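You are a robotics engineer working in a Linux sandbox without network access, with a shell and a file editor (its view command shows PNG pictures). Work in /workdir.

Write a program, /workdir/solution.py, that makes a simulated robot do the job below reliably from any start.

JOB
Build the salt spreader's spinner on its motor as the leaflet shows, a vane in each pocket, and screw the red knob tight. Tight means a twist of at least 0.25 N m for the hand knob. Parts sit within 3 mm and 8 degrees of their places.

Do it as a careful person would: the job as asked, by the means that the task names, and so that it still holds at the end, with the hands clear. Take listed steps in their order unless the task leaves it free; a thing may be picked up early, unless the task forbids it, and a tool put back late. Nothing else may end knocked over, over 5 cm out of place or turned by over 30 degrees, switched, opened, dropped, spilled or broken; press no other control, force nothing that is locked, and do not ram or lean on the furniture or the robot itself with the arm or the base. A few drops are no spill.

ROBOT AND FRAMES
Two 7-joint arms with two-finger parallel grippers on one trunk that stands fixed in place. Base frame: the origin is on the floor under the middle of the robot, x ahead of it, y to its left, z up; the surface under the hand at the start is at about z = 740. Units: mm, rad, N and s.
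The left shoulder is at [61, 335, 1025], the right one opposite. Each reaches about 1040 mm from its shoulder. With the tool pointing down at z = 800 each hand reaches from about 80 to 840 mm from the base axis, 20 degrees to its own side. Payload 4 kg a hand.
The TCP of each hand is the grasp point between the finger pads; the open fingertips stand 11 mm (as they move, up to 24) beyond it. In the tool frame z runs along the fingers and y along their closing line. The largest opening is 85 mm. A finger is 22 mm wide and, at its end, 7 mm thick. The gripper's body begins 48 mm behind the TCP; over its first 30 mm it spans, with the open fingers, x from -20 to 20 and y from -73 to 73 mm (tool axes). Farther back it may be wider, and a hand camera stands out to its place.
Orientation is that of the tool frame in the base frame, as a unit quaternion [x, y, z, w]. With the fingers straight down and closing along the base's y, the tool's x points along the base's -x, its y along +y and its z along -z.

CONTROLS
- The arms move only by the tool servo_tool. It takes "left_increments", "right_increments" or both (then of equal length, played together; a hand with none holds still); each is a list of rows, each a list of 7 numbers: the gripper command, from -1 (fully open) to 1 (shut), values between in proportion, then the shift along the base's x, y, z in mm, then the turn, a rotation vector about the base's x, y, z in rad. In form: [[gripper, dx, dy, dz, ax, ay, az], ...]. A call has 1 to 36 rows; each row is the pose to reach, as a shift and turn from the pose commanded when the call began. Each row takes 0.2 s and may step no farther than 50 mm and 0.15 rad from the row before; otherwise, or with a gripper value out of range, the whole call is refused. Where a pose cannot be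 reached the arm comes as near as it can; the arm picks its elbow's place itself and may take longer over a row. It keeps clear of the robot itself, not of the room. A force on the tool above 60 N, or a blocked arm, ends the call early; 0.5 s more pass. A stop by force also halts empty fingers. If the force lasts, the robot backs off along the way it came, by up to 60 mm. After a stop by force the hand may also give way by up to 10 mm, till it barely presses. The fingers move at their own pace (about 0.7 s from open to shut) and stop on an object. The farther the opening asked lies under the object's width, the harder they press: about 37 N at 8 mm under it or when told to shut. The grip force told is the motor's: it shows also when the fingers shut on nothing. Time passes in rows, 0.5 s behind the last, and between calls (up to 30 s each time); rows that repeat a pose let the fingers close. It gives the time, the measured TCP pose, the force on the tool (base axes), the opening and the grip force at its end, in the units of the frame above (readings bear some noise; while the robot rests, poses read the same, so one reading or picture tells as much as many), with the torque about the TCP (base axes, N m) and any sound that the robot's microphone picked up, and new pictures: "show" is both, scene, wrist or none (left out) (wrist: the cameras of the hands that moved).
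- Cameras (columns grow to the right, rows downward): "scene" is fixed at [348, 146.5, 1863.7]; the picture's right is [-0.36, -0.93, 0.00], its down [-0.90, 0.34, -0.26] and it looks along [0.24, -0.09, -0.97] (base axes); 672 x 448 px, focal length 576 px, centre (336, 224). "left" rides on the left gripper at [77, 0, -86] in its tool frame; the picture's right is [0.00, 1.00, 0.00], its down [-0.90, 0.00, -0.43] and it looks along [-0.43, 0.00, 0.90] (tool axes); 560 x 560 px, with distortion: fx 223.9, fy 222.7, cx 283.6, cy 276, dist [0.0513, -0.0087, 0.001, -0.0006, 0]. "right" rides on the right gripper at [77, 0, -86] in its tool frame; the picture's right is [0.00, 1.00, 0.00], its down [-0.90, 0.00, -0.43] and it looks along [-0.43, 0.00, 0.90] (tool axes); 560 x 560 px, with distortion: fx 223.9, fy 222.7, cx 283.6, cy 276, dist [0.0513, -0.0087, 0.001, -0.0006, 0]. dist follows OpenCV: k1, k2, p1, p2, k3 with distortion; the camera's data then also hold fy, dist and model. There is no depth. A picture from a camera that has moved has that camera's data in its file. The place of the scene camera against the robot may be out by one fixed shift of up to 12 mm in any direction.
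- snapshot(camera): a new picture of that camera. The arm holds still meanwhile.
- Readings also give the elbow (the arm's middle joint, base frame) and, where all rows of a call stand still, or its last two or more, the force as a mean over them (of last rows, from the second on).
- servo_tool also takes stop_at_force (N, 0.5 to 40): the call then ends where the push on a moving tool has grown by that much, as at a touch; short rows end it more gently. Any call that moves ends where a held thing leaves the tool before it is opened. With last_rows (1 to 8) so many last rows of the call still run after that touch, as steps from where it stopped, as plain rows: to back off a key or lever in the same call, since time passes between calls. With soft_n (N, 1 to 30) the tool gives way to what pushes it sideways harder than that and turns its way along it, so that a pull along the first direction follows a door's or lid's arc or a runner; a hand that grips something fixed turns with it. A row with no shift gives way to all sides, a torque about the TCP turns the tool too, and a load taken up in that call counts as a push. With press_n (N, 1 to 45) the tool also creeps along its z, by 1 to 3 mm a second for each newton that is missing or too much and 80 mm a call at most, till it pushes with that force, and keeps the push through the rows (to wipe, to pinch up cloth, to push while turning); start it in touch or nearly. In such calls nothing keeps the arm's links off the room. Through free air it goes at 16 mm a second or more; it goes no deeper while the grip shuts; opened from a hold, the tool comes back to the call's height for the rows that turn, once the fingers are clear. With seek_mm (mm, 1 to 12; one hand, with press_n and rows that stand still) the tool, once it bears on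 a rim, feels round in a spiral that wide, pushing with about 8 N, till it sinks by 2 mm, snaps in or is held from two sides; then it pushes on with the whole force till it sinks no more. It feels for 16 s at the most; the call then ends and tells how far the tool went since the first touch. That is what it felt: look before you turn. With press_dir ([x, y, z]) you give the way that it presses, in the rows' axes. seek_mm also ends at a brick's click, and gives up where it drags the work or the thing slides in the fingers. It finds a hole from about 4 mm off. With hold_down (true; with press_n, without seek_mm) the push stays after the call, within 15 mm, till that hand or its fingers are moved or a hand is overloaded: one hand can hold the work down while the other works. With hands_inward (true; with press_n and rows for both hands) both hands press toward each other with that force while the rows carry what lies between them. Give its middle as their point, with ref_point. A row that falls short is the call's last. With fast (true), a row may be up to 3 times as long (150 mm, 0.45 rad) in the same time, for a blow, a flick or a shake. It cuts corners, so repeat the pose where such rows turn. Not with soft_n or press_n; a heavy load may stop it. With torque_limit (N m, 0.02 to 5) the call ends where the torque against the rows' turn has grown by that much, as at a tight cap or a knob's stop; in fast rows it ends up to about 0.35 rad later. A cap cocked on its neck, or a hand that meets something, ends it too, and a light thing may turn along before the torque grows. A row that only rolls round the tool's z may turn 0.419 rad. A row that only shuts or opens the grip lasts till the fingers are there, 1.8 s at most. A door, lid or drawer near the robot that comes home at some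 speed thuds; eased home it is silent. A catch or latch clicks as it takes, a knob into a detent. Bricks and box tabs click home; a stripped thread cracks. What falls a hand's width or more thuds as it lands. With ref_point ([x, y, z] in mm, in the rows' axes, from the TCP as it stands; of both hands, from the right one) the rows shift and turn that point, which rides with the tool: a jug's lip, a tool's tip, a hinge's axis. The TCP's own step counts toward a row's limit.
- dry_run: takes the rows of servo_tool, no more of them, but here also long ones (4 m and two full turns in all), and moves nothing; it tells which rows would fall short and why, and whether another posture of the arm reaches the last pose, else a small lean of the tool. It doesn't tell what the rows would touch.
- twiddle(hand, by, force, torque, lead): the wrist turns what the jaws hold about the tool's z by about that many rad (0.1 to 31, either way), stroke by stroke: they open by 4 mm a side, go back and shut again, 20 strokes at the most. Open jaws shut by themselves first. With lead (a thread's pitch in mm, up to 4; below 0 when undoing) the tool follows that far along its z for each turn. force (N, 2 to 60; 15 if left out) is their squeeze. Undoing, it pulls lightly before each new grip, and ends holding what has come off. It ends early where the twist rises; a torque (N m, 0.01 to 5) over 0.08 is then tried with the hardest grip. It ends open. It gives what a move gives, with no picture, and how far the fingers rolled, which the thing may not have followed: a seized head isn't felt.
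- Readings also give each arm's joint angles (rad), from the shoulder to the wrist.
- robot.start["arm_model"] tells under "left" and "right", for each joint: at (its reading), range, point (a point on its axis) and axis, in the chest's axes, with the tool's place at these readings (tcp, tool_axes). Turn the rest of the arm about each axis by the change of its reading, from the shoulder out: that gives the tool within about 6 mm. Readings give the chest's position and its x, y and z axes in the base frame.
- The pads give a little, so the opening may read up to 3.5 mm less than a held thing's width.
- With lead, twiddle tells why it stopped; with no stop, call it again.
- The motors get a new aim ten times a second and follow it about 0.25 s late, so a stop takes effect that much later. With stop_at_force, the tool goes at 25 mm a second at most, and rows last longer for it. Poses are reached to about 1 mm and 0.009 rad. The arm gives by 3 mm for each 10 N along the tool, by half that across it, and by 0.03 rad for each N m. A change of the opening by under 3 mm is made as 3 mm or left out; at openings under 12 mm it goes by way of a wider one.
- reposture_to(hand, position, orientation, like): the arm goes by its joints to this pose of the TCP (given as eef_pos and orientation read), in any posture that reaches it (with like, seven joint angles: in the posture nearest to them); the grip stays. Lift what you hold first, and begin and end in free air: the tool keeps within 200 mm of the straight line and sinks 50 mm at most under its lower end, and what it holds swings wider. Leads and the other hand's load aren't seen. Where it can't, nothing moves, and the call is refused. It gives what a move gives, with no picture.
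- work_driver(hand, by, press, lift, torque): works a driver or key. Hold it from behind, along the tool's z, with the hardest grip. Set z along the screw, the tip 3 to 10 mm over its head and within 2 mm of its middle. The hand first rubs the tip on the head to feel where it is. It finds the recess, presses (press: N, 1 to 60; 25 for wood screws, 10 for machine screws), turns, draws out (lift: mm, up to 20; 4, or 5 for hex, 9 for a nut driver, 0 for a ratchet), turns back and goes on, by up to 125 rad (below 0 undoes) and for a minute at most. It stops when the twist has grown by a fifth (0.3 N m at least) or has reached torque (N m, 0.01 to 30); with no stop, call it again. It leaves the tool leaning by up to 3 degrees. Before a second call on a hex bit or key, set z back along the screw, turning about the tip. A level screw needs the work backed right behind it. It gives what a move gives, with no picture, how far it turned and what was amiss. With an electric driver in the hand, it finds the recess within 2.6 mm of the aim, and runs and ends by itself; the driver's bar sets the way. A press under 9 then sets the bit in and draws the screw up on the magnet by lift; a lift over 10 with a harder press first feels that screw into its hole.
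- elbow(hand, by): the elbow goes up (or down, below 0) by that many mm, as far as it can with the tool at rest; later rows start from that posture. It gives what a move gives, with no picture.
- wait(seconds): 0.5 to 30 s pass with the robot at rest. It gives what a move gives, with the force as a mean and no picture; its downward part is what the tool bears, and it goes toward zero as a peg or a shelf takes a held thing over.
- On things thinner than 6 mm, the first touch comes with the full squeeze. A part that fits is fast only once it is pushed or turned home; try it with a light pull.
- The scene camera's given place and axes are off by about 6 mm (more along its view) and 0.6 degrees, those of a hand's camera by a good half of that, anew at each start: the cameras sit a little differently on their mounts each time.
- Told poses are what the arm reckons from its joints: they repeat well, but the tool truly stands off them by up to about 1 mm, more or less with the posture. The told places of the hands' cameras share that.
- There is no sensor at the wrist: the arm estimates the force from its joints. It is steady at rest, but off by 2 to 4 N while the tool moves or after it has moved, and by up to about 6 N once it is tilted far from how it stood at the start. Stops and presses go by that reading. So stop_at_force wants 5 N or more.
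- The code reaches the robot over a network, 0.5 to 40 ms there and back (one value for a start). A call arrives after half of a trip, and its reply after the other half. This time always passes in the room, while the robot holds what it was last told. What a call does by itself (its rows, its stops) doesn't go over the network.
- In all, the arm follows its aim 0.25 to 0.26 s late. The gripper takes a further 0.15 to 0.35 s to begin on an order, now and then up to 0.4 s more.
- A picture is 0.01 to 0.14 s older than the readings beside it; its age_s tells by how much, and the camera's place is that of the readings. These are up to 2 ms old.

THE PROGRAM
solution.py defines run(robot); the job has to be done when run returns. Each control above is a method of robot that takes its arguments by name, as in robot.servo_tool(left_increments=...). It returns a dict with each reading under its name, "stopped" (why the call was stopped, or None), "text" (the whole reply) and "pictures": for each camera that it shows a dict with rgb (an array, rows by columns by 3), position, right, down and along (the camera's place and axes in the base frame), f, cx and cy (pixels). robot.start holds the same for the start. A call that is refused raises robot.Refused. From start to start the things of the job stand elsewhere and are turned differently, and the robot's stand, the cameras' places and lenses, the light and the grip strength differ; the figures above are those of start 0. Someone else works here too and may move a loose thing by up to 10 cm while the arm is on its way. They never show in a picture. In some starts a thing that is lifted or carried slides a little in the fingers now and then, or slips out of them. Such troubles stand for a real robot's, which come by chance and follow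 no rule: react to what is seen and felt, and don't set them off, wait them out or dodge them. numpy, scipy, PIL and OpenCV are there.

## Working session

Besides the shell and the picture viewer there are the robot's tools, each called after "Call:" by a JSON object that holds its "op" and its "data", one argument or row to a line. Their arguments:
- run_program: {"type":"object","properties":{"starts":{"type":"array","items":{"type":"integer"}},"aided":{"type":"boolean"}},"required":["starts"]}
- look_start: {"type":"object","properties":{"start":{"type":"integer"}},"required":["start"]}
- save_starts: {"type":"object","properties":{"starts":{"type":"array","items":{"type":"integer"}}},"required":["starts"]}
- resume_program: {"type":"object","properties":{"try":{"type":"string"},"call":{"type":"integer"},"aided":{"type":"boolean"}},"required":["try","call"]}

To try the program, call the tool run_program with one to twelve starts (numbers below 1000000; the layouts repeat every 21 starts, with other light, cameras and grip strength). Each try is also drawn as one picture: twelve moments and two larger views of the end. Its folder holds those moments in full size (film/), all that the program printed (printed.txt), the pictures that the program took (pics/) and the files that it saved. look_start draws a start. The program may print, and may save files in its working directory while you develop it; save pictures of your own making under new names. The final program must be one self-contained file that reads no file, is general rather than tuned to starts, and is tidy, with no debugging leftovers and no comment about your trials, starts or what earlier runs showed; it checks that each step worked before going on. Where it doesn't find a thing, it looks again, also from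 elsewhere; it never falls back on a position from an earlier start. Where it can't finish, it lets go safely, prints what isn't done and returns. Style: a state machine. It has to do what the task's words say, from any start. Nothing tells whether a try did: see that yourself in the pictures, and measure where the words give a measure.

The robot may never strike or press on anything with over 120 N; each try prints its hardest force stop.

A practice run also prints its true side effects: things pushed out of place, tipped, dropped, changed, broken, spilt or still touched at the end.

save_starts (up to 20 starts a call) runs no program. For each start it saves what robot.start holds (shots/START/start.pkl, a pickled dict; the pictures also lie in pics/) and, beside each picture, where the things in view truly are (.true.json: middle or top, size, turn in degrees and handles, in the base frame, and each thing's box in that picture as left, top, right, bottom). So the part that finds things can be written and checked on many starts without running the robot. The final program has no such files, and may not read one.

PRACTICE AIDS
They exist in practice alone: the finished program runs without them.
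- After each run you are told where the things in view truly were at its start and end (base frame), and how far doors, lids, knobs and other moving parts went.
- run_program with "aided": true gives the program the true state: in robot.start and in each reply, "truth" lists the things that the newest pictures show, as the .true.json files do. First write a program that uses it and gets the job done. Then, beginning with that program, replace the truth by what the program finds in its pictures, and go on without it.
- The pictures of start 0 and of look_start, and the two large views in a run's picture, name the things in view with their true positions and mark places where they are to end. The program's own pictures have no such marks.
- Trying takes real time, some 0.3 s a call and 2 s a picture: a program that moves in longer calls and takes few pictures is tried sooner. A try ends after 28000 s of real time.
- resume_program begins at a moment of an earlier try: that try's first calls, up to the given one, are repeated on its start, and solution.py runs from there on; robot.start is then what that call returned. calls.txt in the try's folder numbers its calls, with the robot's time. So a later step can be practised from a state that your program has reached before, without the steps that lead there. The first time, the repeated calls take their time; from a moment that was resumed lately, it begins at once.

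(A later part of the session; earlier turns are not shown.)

```bash
cd /workdir; cat src/a_geometry.py src/b_vision.py
```

```text
"""Builds the salt spreader's spinner on its motor and screws the hand knob tight.

Order of the leaflet: shaft seal, drive hub, disc, four vanes, clamp cone, agitator,
thrust washer, hand knob. Things are found by fitting their outlines to the hand cameras'
pictures. Units are mm, rad and N.
"""
import enum
import itertools

import cv2
import numpy as np
from scipy import ndimage
from scipy.spatial.transform import Rotation

PI = np.pi
UP = np.array([0.0, 0.0, 1.0])
TABLE_Z = 740.0


# ---------------------------------------------------------------- geometry

def rot(vector):
    return Rotation.from_rotvec(vector).as_matrix()


def rot_z(angle):
    return rot(UP * angle)


def rot_vector(matrix):
    return Rotation.from_matrix(matrix).as_rotvec()


def wrap(angle, period=2 * PI):
    return (angle + period / 2) % period - period / 2


def unit(v):
    return v / np.maximum(np.linalg.norm(v, axis=-1, keepdims=True), 1e-9)


def lattice(*axes):
    return np.stack(np.meshgrid(*axes, indexing="ij"), -1).reshape(-1, len(axes))


def flat_distance(a, b):
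    return float(np.hypot(a[0] - b[0], a[1] - b[1]))


class Pose:
    """A rigid placement: axes R (as columns) and origin t."""

    def __init__(self, t=(0, 0, 0), R=None):
        self.t = np.array(t, float)
        self.R = np.eye(3) if R is None else np.array(R, float)

    def __matmul__(self, other):
        return Pose(self.t + self.R @ other.t, self.R @ other.R)

    def inverse(self):
        return Pose(-self.R.T @ self.t, self.R.T)

    def out(self, points):
        return np.asarray(points) @ self.R.T + self.t

    def into(self, points):
        return (np.asarray(points) - self.t) @ self.R

    def shifted(self, by):
        return Pose(self.t + by, self.R)

    @property
    def yaw(self):
        return float(np.arctan2(self.R[1, 0], self.R[0, 0]))

    @property
    def tilt(self):
        return float(np.arccos(np.clip(self.R[2, 2], -1, 1)))


def upright(x, y, z, yaw=0.0):
    return Pose((x, y, z), rot_z(yaw))


def tool_axes(heading, lean):
    """Fingers down, the camera's side toward heading, the fingers leaning that way by lean."""
    return rot_z(heading) @ rot([0, -lean, 0]) @ np.diag([1.0, -1.0, -1.0])


# ---------------------------------------------------------------- shapes

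def drum(radius, z0, z1, top_radius=None):
    """Signed distance of an upright cylinder or truncated cone."""
    slope = 0.0 if top_radius is None else (top_radius - radius) / (z1 - z0)

    def distance(p):
        side = (np.hypot(p[..., 0], p[..., 1]) - radius - slope * (p[..., 2] - z0)) / np.hypot(1, slope)
        return combine(side, np.abs(p[..., 2] - (z0 + z1) / 2) - (z1 - z0) / 2)
    return distance


def block(half_x, half_y, z0, z1, x=0.0):
    """Signed distance of a box."""
    def distance(p):
        side = combine(np.abs(p[..., 0] - x) - half_x, np.abs(p[..., 1]) - half_y)
        return combine(side, np.abs(p[..., 2] - (z0 + z1) / 2) - (z1 - z0) / 2)
    return distance


def combine(a, b):
    return np.minimum(np.maximum(a, b), 0) + np.hypot(np.maximum(a, 0), np.maximum(b, 0))


def ring(radius, z, lobes=0.0):
    """Edge samples (point and tangent) of a level circle, with six lobes if asked."""
    count = int(np.clip(2 * PI * radius / 2.2, 10, 120))
    angle = (np.arange(count) + 0.5) * 2 * PI / count

    def at(a):
        r = radius + lobes * np.cos(6 * a)
        return np.c_[r * np.cos(a), r * np.sin(a), np.full(count, z)]
    return np.c_[at(angle), unit(at(angle + 1e-3) - at(angle))]


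def line(a, b, spacing=2.2):
    a, b = np.array(a, float), np.array(b, float)
    count = max(int(np.linalg.norm(b - a) / spacing) - 1, 1)
    share = (np.arange(count) + 1) / (count + 1)
    return np.c_[a + share[:, None] * (b - a), np.tile(unit(b - a), (count, 1))]


def frame(half_x, half_y, z, x=0.0, spacing=2.2):
    corners = [(x + sx * half_x, sy * half_y, z) for sx, sy in ((1, 1), (-1, 1), (-1, -1), (1, -1))]
    return np.vstack([line(corners[i - 1], corners[i], spacing) for i in range(4)])


def square_hole(z):
    return frame(7.25, 7.25, z, spacing=1.6)


def posts(half_x, half_y, z0, z1, spacing=2.2):
    return np.vstack([line((sx * half_x, sy * half_y, z0), (sx * half_x, sy * half_y, z1), spacing)
                      for sx in (-1, 1) for sy in (-1, 1)])


def four_times(edges):
    return np.vstack([np.c_[edges[:, :3] @ R.T, edges[:, 3:] @ R.T]
                      for R in (rot_z(i * PI / 2) for i in range(4))])


class Shape:
    """A thing's solid form and the edges by which it is seen. Its origin is the middle of its foot."""

    def __init__(self, solids, edges, radius, height, holes=(), flanks=(), period=None, under=(), two_faced=False):
        self.solids, self.holes, self.flanks = solids, holes, flanks
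        self.edges = np.vstack(edges)
        self.all_edges = np.vstack([*edges, *under])    # with those that only show when it has fallen over
        self.radius, self.height = radius, height
        self.period = period        # the turn after which it looks the same; None if round
        self.two_faced = two_faced  # whether it is the same upside down
        across = np.linspace(-radius, radius, 19)
        grid = lattice(across, across, np.linspace(0.15, 0.8, 3) * height)
        self.core = grid[self.inside(grid, 1.0)]
        self.grain = max(2.5, radius / 30)
        across = np.arange(-np.ceil(radius / self.grain), radius / self.grain + 1) * self.grain
        grid = lattice(across, across, np.arange(1, height, self.grain))
        self.filling = grid[self.inside(grid)]

    def distance(self, points):
        return np.min([solid(points) for solid in self.solids], axis=0)

    def inside(self, points, depth=0.15):
        within = self.distance(points) < -depth
        for hole in self.holes:
            within &= hole(points) > depth
        return within

    def hit(self, points, directions):
        """Whether rays that leave these points pass through the thing."""
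        far = np.hypot(2 * self.radius, self.height)
        steps = 0.6 + far * np.linspace(0, 1, 36) ** 2
        return self.inside(points[:, None] + directions[:, None] * steps[None, :, None]).any(axis=1)

    def seen_from(self, eye, fallen):
        """The edge samples that show from there, and which of them lie on the outline."""
        edges = [self.all_edges if fallen else self.edges]
        bearing = np.arctan2(eye[1], eye[0])
        for r0, z0, r1, z1 in self.flanks if fallen or not self.two_faced else ():
            share = (r0 + (r1 - r0) * (eye[2] - z0) / (z1 - z0)) / max(np.hypot(eye[0], eye[1]), 1e-6)
            if abs(share) < 1:
                for a in (bearing + np.arccos(share), bearing - np.arccos(share)):
                    c, s = np.cos(a), np.sin(a)
                    edges.append(line((r0 * c, r0 * s, z0), (r1 * c, r1 * s, z1), 3.0))
        edges = np.vstack(edges)
        toward = unit(eye - edges[:, :3])
        shown = ~self.hit(edges[:, :3], toward)
        return edges[shown], ~self.hit(edges[shown, :3], -toward[shown])


def on_card(across, up):
    """A point of the leaflet's face, which leans back by 30 degrees."""
    return np.array([0.5 * up, across, 0.866 * up])


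def card_stand(points):
    """Signed distance of the leaflet with the room behind it."""
    x, y, z = np.moveaxis(points, -1, 0)
    return combine(np.maximum.reduce([0.5 * z - 0.866 * x, x - 193, z - 265]), np.abs(y) - 210)


def card_edges():
    """The leaflet's border, the lines between its drawings and the round drawing of the spinner from above."""
    rules = [((-210, up), (210, up)) for up in (0, 96, 185)] + [((y, 0), (y, 200)) for y in (-210, 210)]
    rules += [((-51, 8), (-51, 96)), ((101, 8), (101, 185)), ((0, 96), (0, 185)), ((-101, 96), (-101, 185))]
    circle = [ROUND_DRAWING + 31 * on_card(np.cos(a), np.sin(a)) for a in np.linspace(0, 2 * PI, 41)]
    return [line(on_card(*a), on_card(*b), 9.0) for a, b in rules] + list(map(line, circle, circle[1:]))


ROUND_DRAWING = on_card(-126.5, 43)
SHAFT_TOP, STUD_TOP = 143.0, 158.0
DISC_FACE, POCKET_DEPTH, POCKET_MIDDLE = 9.0, 6.0, 55.9

SHAPES = {
    "seal": Shape([drum(21, 0, 10)], [ring(21, 10), ring(21, 0), ring(10.7, 10), ring(10.7, 0)],
                  21, 10, holes=[drum(10.7, -1, 11)], flanks=[(21, 0, 21, 10)], two_faced=True),
    "washer": Shape([drum(17, 0, 8)], [ring(17, 8), ring(10.5, 8)], 17, 8, holes=[drum(10.5, -1, 9)],
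                    flanks=[(17, 0, 17, 8)], under=[ring(17, 0), ring(10.5, 0)], two_faced=True),
    "hub": Shape([drum(26, 0, 20)], [ring(26, 20), square_hole(20)], 26, 20, holes=[block(7.25, 7.25, -1, 21)],
                 flanks=[(26, 0, 26, 20)], period=PI / 2, under=[ring(26, 0), square_hole(0)], two_faced=True),
    "agitator": Shape([drum(16, 0, 18), block(29.5, 2.0, 7, 11), block(2.0, 29.5, 7, 11)],
                      [ring(16, 18), square_hole(18), ring(16, 0), square_hole(0),
                       *(four_times(line((16, y, 9), (29.5, y, 9))) for y in (-2.5, 2.5))],
                      29.5, 18, holes=[block(7.25, 7.25, -1, 19)], flanks=[(16, 0, 16, 18)], period=PI / 2,
                      two_faced=True),
    "cone": Shape([drum(29, 0, 15.5), drum(29, 15.5, 34, 16)],
                  [ring(29, 0), ring(29, 15.5), ring(16, 34), ring(10.3, 34)], 29, 34,
                  holes=[drum(10.3, -1, 35), drum(18.3, -1, 15.5)], flanks=[(29, 0, 29, 15.5), (29, 15.5, 16, 34)],
                  under=[ring(18.3, 0)]),
    "vane": Shape([block(34.5, 6.8, 0, 4), block(23.7, 5.7, 0, 28)],
                  [frame(34.5, 6.8, 0), frame(34.5, 6.8, 4), frame(23.7, 5.7, 28), posts(23.7, 5.7, 4, 28)],
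                  35, 28, period=PI),
    "knob": Shape([drum(14.4, 0, 19), drum(18.8, 18, 28), drum(18.8, 28, 31, 16.1)],
                  [ring(14.4, 0), ring(19.8, 18, 0.95), ring(19.8, 28, 0.95), ring(17.1, 31, 0.95)],
                  21, 31, flanks=[(14.4, 0, 14.4, 18)], period=PI / 3),
    "disc": Shape([drum(99.5, 0, DISC_FACE), drum(17.8, 0, 24)],
                  [ring(99.5, DISC_FACE), ring(99.5, 0), ring(17.8, 24), frame(7.35, 7.35, 24),
                   four_times(frame(35, 7.5, DISC_FACE, POCKET_MIDDLE, 3.5))],
                  99.5, 24, holes=[block(7.35, 7.35, -1, 25)], period=PI / 2),
    "motor": Shape([block(49.5, 59.6, 0, 4), drum(40.8, 0, 35.5), drum(40.8, 35.5, 42, 20), drum(20, 0, 45),
                    block(7, 7, 0, 138), drum(4, 0, STUD_TOP), block(45, 20, 6, 50, x=75)],
                   [frame(49.5, 59.6, 4, spacing=4), ring(40.8, 4), ring(40.8, 35.5),
                    posts(7, 7, 45, 137, 4), frame(7, 7, 138, spacing=1.6)],
                   120, STUD_TOP, flanks=[(40.8, 4, 40.8, 35.5)], period=2 * PI),
    "leaflet": Shape([card_stand], card_edges(), 285, 265, period=2 * PI),
}


# ---------------------------------------------------------------- the hand's form

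PAD_HALF, PAD_LENGTH, PAD_THICK = 11.0, 37.5, 7.0


def fingertip(gap):
    """How far the fingertips stand beyond the TCP; they swing on links as they close."""
    return 11.0 + 55.5 * (np.sqrt(1 - ((gap / 2 - 5.5) / 57) ** 2) - 0.76)


def pad_edges(gap):
    """The edges of both open finger pads as the hand's own camera sees them, in the tool frame."""
    tip, near, far = fingertip(gap) - 3.25, 10.0, -9.1
    edges = []
    for side in (-1, 1):
        inner, outer = side * (gap / 2 - 0.7), side * (gap / 2 + 7.5)
        edges += [line((near, inner + side, tip), (near, outer, tip), 1.0),
                  line((near, inner, tip), (far, inner, tip)),
                  line((far, inner, tip), (far, inner, tip - 30)),
                  line((near, outer, tip), (near, outer, tip - 33)),
                  line((near, inner + 1.5 * side, tip - 34.6), (near, outer, tip - 34.6), 1.4)]
    return np.vstack(edges)


def in_hand_body(points, gap, margin=0.0):
    """Whether points in the tool frame lie in the fingers, their links or the gripper's body."""
    x, y = np.abs(points[..., 0]) - margin, np.abs(points[..., 1]) - gap / 2
    back = fingertip(gap) - points[..., 2] + margin
    pads = (x < PAD_HALF) & (y > -margin) & (y < PAD_THICK + margin) & (back > 0)
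    stems = (x < 8) & (y > 0) & (y < 14 + margin) & (back > 5)
    links = (x < 20) & (back > 37) & (y > -margin - 0.8 * (back - 37) * gap / 85) & (y < 60)
    body = (x < 38) & (points[..., 2] < -78 + margin) | (x < 20) & (points[..., 2] < -48 + margin)
    return pads | stems | links | body & (y < 75)


def hand_balls(gap):
    """Balls (x, y, z, radius) in the tool frame that together cover the hand and the wrist."""
    tip, half = fingertip(gap), gap / 2
    finger = [(x, half + y, tip - back, 0) for x in (-11, -4, 4, 11) for y in (0, PAD_THICK) for back in (0, 7, 15, 24, 34)]
    finger += [(0, half + 7, tip - back, 7) for back in (14, 22, 30)]
    for x in (-11, 11):
        finger += [(x, half + y, tip - back, 8) for y, back in ((9, 44), (17, 47), (24, 52))]
        finger += [(x, half + 24 + share * (36 - half), tip - 52 - share * (tip + 28), 8) for share in (0.33, 0.67, 1)]
        finger += [(x, half + 7 + share * (6 - half), tip - 44 - share * (tip + 33), 8) for share in (0.33, 0.67)]
    body = [(0, y, -76, 20) for y in (-20, 0, 20)] + [(0, 0, z, 40) for z in (-110, -140)]
    body += [(0, 0, z, 48) for z in (-180, -225, -270, -310)]
    cameras = [(82, y, -98, 19) for y in (-8, 8)] + [(55, 0, -118, 14)] + [(55, y, -165, 24) for y in (-28, 0, 28)]
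    return np.array(finger + [(x, -y, z, r) for x, y, z, r in finger] + body + cameras, float)


# ---------------------------------------------------------------- pictures

CAMERA = Pose((76.75, 0, -86.13), np.array([[0, 1, 0], [-0.9028, 0, -0.43], [-0.43, 0, 0.9028]]).T)


class View:
    """One picture of a hand's camera, with the tool's pose and the fingers' gap beside it."""

    def __init__(self, picture, tcp, gap, mount):
        self.rgb = picture["rgb"]
        self.image = cv2.GaussianBlur(self.rgb.astype(np.float32), (0, 0), 0.7)
        axes = np.array([picture["right"], picture["down"], picture["along"]]).T
        self.tool = Pose(tcp, Rotation.from_matrix(axes @ CAMERA.R.T).as_matrix())
        self.told = self.tool @ CAMERA
        self.focal = np.array([picture["f"], picture.get("fy", picture["f"])])
        self.centre = np.array([picture["cx"], picture["cy"]])
        self.lens = np.array(picture.get("dist", np.zeros(5)), float)
        self.gap = gap
        self.camera = self.told
        self.set_mount(mount)
        self._tensor = None
        pixels = self.image[::4, ::4].reshape(-1, 3)
        plain = (pixels.max(axis=1) < 1.45 * pixels.min(axis=1)) & (pixels.min(axis=1) > 65)
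        self.white = np.median(pixels[plain], axis=0) if plain.sum() > 100 else np.full(3, 150.0)

    def set_mount(self, mount):
        """Corrects the told camera by a shift and a turn in its own axes."""
        self.camera = self.told @ Pose(mount[:3], rot(mount[3:]))

    def project(self, points):
        q = self.camera.into(points)
        depth = np.maximum(q[..., 2], 1.0)
        x, y = np.clip(q[..., 0] / depth, -1.6, 1.6), np.clip(q[..., 1] / depth, -1.6, 1.6)
        k1, k2, p1, p2, k3 = self.lens
        r = x * x + y * y
        gain = 1 + r * (k1 + r * (k2 + r * k3))
        return self.centre + self.focal * np.stack([x * gain + 2 * p1 * x * y + p2 * (r + 2 * x * x),
                                                    y * gain + 2 * p2 * x * y + p1 * (r + 2 * y * y)], -1)

    def rays(self, pixels):
        matrix = np.array([[self.focal[0], 0, self.centre[0]], [0, self.focal[1], self.centre[1]], [0, 0, 1]])
        flat = cv2.undistortPoints(np.asarray(pixels, float).reshape(-1, 1, 2), matrix, self.lens)[:, 0]
        return np.c_[flat, np.ones(len(flat))] @ self.camera.R.T

    def on_level(self, pixels, z):
        """Where the rays through these pixels come down to that height."""
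        rays = self.rays(pixels)
        return self.camera.t + rays * ((z - self.camera.t[2]) / np.minimum(rays[:, 2], -1e-3))[:, None]

    def jacobian(self, points):
        """Pixels per mm of each point's shift, as (point, base axis, picture axis)."""
        here = self.project(points)
        return np.stack([self.project(points + 0.01 * axis) - here for axis in np.eye(3)], 1) / 0.01

    def colours(self, pixels):
        grid = np.asarray(pixels, np.float32).reshape(-1, pixels.shape[-2], 2)
        values = cv2.remap(self.image, grid[..., 0], grid[..., 1], cv2.INTER_CUBIC, borderMode=cv2.BORDER_REPLICATE)
        return values.reshape(*pixels.shape[:-1], 3)

    def framed(self, points, border=6):
        pixels = self.project(points)
        return ((pixels > border) & (pixels < np.array(self.rgb.shape[1::-1]) - border)).all(axis=-1)

    def behind_hand(self, points):
        share = np.linspace(0, 0.85, 70)[None, :, None]
        eye, ends = self.tool.into(self.camera.t), self.tool.into(points)
        ends = eye + unit(ends - eye) * np.minimum(np.linalg.norm(ends - eye, axis=1), 150)[:, None]
        return in_hand_body(ends[:, None] * (1 - share) + eye * share, self.gap, 1.5).any(axis=1)

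    def edge_strength(self, pixels, normals):
        """How much more the colour changes across than along the given edge directions."""
        if self._tensor is None:
            gx = cv2.Sobel(self.image, cv2.CV_32F, 1, 0) / 8
            gy = cv2.Sobel(self.image, cv2.CV_32F, 0, 1) / 8
            self._tensor = cv2.GaussianBlur(np.dstack([(gx * gx).sum(2), (gx * gy).sum(2), (gy * gy).sum(2)]),
                                            (0, 0), 0.6)
        grid = pixels.astype(np.float32).reshape(-1, pixels.shape[-2], 2)
        s = cv2.remap(self._tensor, grid[..., 0], grid[..., 1], cv2.INTER_LINEAR).reshape(*pixels.shape[:-1], 3)
        a, b = normals[..., 0], normals[..., 1]
        across = np.maximum(s[..., 0] * a * a + 2 * s[..., 1] * a * b + s[..., 2] * b * b, 0)
        along = np.maximum(s[..., 0] + s[..., 2] - across, 0)
        return np.maximum(np.sqrt(across) - 1.5 * np.sqrt(along), 0)

    def nearest_edges(self, pixels, normals, reach):
        """For each pixel, the offset along its normal to the likeliest edge, and that edge's contrast."""
        offsets = np.arange(-reach - 1, reach + 1.01, 0.25)
        tangents = normals[:, ::-1] * [1, -1]
        across = pixels[:, None] + normals[:, None] * offsets[None, :, None]
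        profile = np.mean([self.colours(across + k * tangents[:, None]) for k in (-1, 0, 1)], axis=0)
        slope = np.linalg.norm(profile[:, 4:] - profile[:, :-4], axis=2)
        offsets = offsets[3:-3]
        before, peak, after = slope[:, :-2], slope[:, 1:-1], slope[:, 2:]
        merit = np.where((peak >= after) & (peak > before), peak * np.exp(-0.85 * (offsets / reach) ** 2), 0)
        row, best = np.arange(len(pixels)), merit.argmax(axis=1)
        a, b, c = before[row, best], peak[row, best], after[row, best]
        found = merit[row, best] > 0
        fine = 0.125 * (a - c) / np.minimum(a - 2 * b + c, -1e-6)
        return np.where(found, offsets[best] + fine, reach), np.where(found, b, 0)


class Thing:
    """A shape at a pose."""

    def __init__(self, kind, pose):
        self.kind, self.pose, self.shape = kind, pose, SHAPES[kind]
        self.score = 0.0            # the share of its edges that its last picture showed
        self.seen_from = np.inf     # how far away the camera was then
        self.doubted = False        # whether a later picture missed it

    @property
    def middle(self):
        return self.pose.out([0, 0, self.shape.height / 2])

    @property
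    def on_table(self):
        """Whether it stands upright on the table."""
        return self.pose.tilt < 0.01 and abs(self.pose.t[2] - TABLE_Z) < 1.5


class Outline:
    """Edge samples of a thing (in its own frame) that a view can show."""

    def __init__(self, view, edges):
        self.view, self.edges = view, edges

    @classmethod
    def of(cls, view, thing, others=()):
        edges, outer = thing.shape.seen_from(thing.pose.into(view.camera.t), thing.pose.tilt > 0.3)
        points = thing.pose.out(edges[:, :3])
        keep = view.framed(points) & ~view.behind_hand(points)
        toward = unit(view.camera.t - points)
        for other in others:
            if other is not thing:
                keep &= ~hides(other, points, toward)
        # An inner edge that runs close beside another one can't be told from it.
        pixels, normals = cls(view, edges).drawn(thing.pose)
        apart = pixels[None] - pixels[:, None]
        across = np.abs(np.einsum("ijk,ik->ij", apart, normals))
        close = (np.linalg.norm(apart, axis=2) < 2.0 + 1.1 * view.focal[0] / np.linalg.norm(view.camera.t - thing.pose.t))
        beside = close & (across > 0.35) & (np.abs(normals @ normals.T) > 0.9)
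        beside &= np.linalg.norm(edges[None, :, :3] - edges[:, None, :3], axis=2) > 2.6
        keep &= outer | ~beside.any(axis=1)
        keep &= np.abs((toward * (edges[:, 3:] @ thing.pose.R.T)).sum(axis=1)) < 0.97
        return cls(view, edges[keep])

    def drawn(self, pose):
        points = pose.out(self.edges[:, :3])
        pixels = self.view.project(points)
        tangents = unit(self.view.project(points + 0.05 * self.edges[:, 3:] @ pose.R.T) - pixels)
        return pixels, tangents[:, ::-1] * [1, -1]

    def measure(self, pose, reach):
        """Offsets to the picture's edges, their weights, and how a shift and turn of the thing changes them."""
        pixels, normals = self.drawn(pose)
        points = pose.out(self.edges[:, :3])
        offsets, contrast = self.view.nearest_edges(pixels, normals, reach)
        weights = np.clip((contrast - 2.5) / 12, 0, 1)
        slope = np.einsum("ijk,ik->ij", self.view.jacobian(points), normals)
        return offsets, weights, slope, points

    def support(self, pose):
        """The share of the samples at which the picture has an edge."""
        if len(self.edges) < 8:
            return 0.0
        pixels, normals = self.drawn(pose)
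        offsets, contrast = self.view.nearest_edges(pixels, normals, 2.0)
        aligned = self.view.edge_strength(pixels + normals * offsets[:, None], normals) > 0.8
        return float(np.mean((np.abs(offsets) < 1.0) & (contrast > 3.0) & aligned))


def hides(thing, points, toward):
    """Whether the thing stands on the rays that leave the points."""
    middle = thing.middle
    bound = np.hypot(thing.shape.radius, thing.shape.height / 2)
    along = ((middle - points) * toward).sum(axis=1)
    near = (np.linalg.norm(points + along[:, None] * toward - middle, axis=1) < bound) & (along > -bound)
    hidden = np.zeros(len(points), bool)
    if near.any():
        steps = np.maximum(along[near, None] + np.arange(-bound, bound, 2.0)[None], 2.0)
        samples = points[near, None] + toward[near, None] * steps[..., None]
        hidden[near] = thing.shape.inside(thing.pose.into(samples), 0.1).any(axis=1)
    return hidden


EDGE_NOISE = 0.5        # pixels
ON_TABLE = np.array([30, 30, 1.0, 1e-4, 1e-4, 1.0])


def robust(offsets, weights, reach):
    return weights / (1 + (offsets / max(reach / 3, 0.45)) ** 2) / EDGE_NOISE ** 2


def refine(views, thing, spread, others=(), reaches=(3, 2, 2, 1.5, 1.5), axes=np.eye(3)):
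    """Moves the thing onto the pictures' edges. spread is how far it may shift and turn in the given axes."""
    total = np.zeros(6)
    outlines = []
    for index, reach in enumerate(reaches):
        if index % 3 == 0:
            outlines = [Outline.of(view, thing, others) for view in views]
            outlines = [outline for outline in outlines if len(outline.edges) >= 12]
        if not outlines:
            thing.score = 0.0
            return thing
        measured = zip(*(outline.measure(thing.pose, reach) for outline in outlines))
        offsets, weights, slope, points = map(np.concatenate, measured)
        middle = thing.middle
        J = np.c_[slope @ axes, np.cross(points - middle, slope) @ axes]
        if thing.shape.period is None:
            J[:, 3:] -= np.outer(J[:, 3:] @ axes.T @ thing.pose.R[:, 2], axes.T @ thing.pose.R[:, 2])
        step = np.zeros(6)
        for _ in range(3):
            w = robust(offsets - J @ step, weights, reach)
            step = np.linalg.solve(J.T @ (J * w[:, None]) + np.diag(spread ** -2.0),
                                   J.T @ (w * offsets) - total / spread ** 2)
        total += step
        turn = rot(axes @ step[3:])
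        thing.pose = Pose(middle + axes @ step[:3] + turn @ (thing.pose.t - middle), turn @ thing.pose.R)
    thing.score = np.mean([outline.support(thing.pose) for outline in outlines])
    return thing


def sweep(outline, pose, span, stride=1.0):
    """The best merit, and the pose that has it, when the outline slides on its level by up to span mm."""
    view = outline.view
    pixels, normals = outline.drawn(pose)
    rates = view.jacobian(pose.out(outline.edges[:, :3]))[:, :2]
    step = max(stride / np.median(np.linalg.norm(rates, axis=2).max(axis=1)), span / 16)
    grid = np.arange(-np.ceil(span / step), np.ceil(span / step) + 1) * step
    shifts = np.array(list(itertools.product(grid, grid)))
    strength = view.edge_strength(pixels[None] + np.einsum("sa,nap->snp", shifts, rates), normals[None])
    merit = (strength / (strength + 4.0)).mean(axis=1)
    return merit.max(), pose.shifted([*shifts[merit.argmax()], 0])


def place_roughly(view, thing, span, yaws=(0.0,), others=()):
    """Slides the thing by up to span mm, and turns it by one of the yaws, to where its edges fit best."""
    fits = [(0.0, thing.pose)]
    for yaw in yaws:
        trial = Thing(thing.kind, Pose(thing.pose.t, rot_z(yaw) @ thing.pose.R))
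        outline = Outline.of(view, trial, others)
        if len(outline.edges) >= 12:
            fits.append(sweep(outline, trial.pose, span))
    thing.pose = max(fits, key=lambda fit: fit[0])[1]
    return thing


MOUNT_SPREAD = np.array([4, 4, 7, 0.007, 0.007, 0.007])
ARM_SPREAD = np.array([0.35, 0.35, 0.35, 0.0008, 0.0008, 0.0008])


def calibrate(mount, views, sightings=(), reaches=(3, 2, 2, 1.5, 1.5)):
    """Fits the camera's mount to its own finger pads and to things seen from several sides.

    sightings are (view, thing) pairs; the things' poses are refined as well.
    """
    things = list({id(thing): thing for _, thing in sightings}.values())
    first_thing = 6 + 6 * len(views)
    spread = np.concatenate([MOUNT_SPREAD] + [ARM_SPREAD] * len(views) + [ON_TABLE] * len(things))
    x = np.concatenate([mount, np.zeros(len(spread) - 6)])
    starts = [thing.pose for thing in things]

    def posed(thing, view):
        i, j = things.index(thing), 6 + 6 * views.index(view)
        d = x[first_thing + 6 * i:][:6]
        pose = Pose(starts[i].t + d[:3], rot(d[3:]) @ starts[i].R)
        arm_error = rot(x[j + 3:j + 6])
        return pose, Pose(view.tool.t + x[j:j + 3] + arm_error @ (pose.t - view.tool.t), arm_error @ pose.R)

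    for reach in reaches:
        rows, offsets, weights = [], [], []
        for view, thing in [(view, None) for view in views] + list(sightings):
            view.set_mount(x[:6])
            if thing is None:
                pose, outline = view.tool, Outline(view, pad_edges(view.gap))
            else:
                thing.pose, pose = posed(thing, view)
                outline = Outline.of(view, thing, things)
            if len(outline.edges) < 12:
                continue
            offset, weight, slope, points = outline.measure(pose, reach)
            J = np.zeros((len(offset), len(x)))
            J[:, :3] = -slope @ view.told.R
            J[:, 3:6] = -np.cross(points - view.camera.t, slope) @ view.told.R
            if thing is None:
                weight = weight / len(views)
            else:
                i, j = first_thing + 6 * things.index(thing), 6 + 6 * views.index(view)
                J[:, j:j + 6] = np.c_[slope, np.cross(points - view.tool.t, slope)]
                J[:, i:i + 6] = np.c_[slope, np.cross(points - pose.t, slope)]
                weight = weight * min(1.0, 60 / len(offset))
            rows.append(J), offsets.append(offset), weights.append(weight)
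        J, offsets, weights = np.vstack(rows), np.concatenate(offsets), np.concatenate(weights)
        step = np.zeros(len(x))
        for _ in range(3):
            w = robust(offsets - J @ step, weights, reach)
            step = np.linalg.solve(J.T @ (J * w[:, None]) + np.diag(spread ** -2.0),
                                   J.T @ (w * offsets) - x / spread ** 2)
        x += step
    for view in views:
        view.set_mount(x[:6])
    for view, thing in sightings:
        thing.pose = posed(thing, view)[0]
    return x[:6]


def mount_from_pads(view):
    """A first estimate of the camera's mount, from where the finger pads show."""
    outline = Outline(view, pad_edges(view.gap))
    view.set_mount(np.zeros(6))
    pixels, normals = outline.drawn(view.tool)
    rates = np.einsum("nap,ab->nbp", view.jacobian(view.tool.out(outline.edges[:, :3])), -view.told.R)
    shifts = np.array(list(itertools.product(np.arange(-9, 9.1, 0.75), np.arange(-9, 9.1, 0.75),
                                             np.arange(-15, 15.1, 1.5))))
    strength = view.edge_strength(pixels[None] + np.einsum("sa,nap->snp", shifts, rates), normals[None])
    best = shifts[(strength / (strength + 10.0)).mean(axis=1).argmax()]
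    return calibrate(np.r_[best, 0, 0, 0], [view])
```

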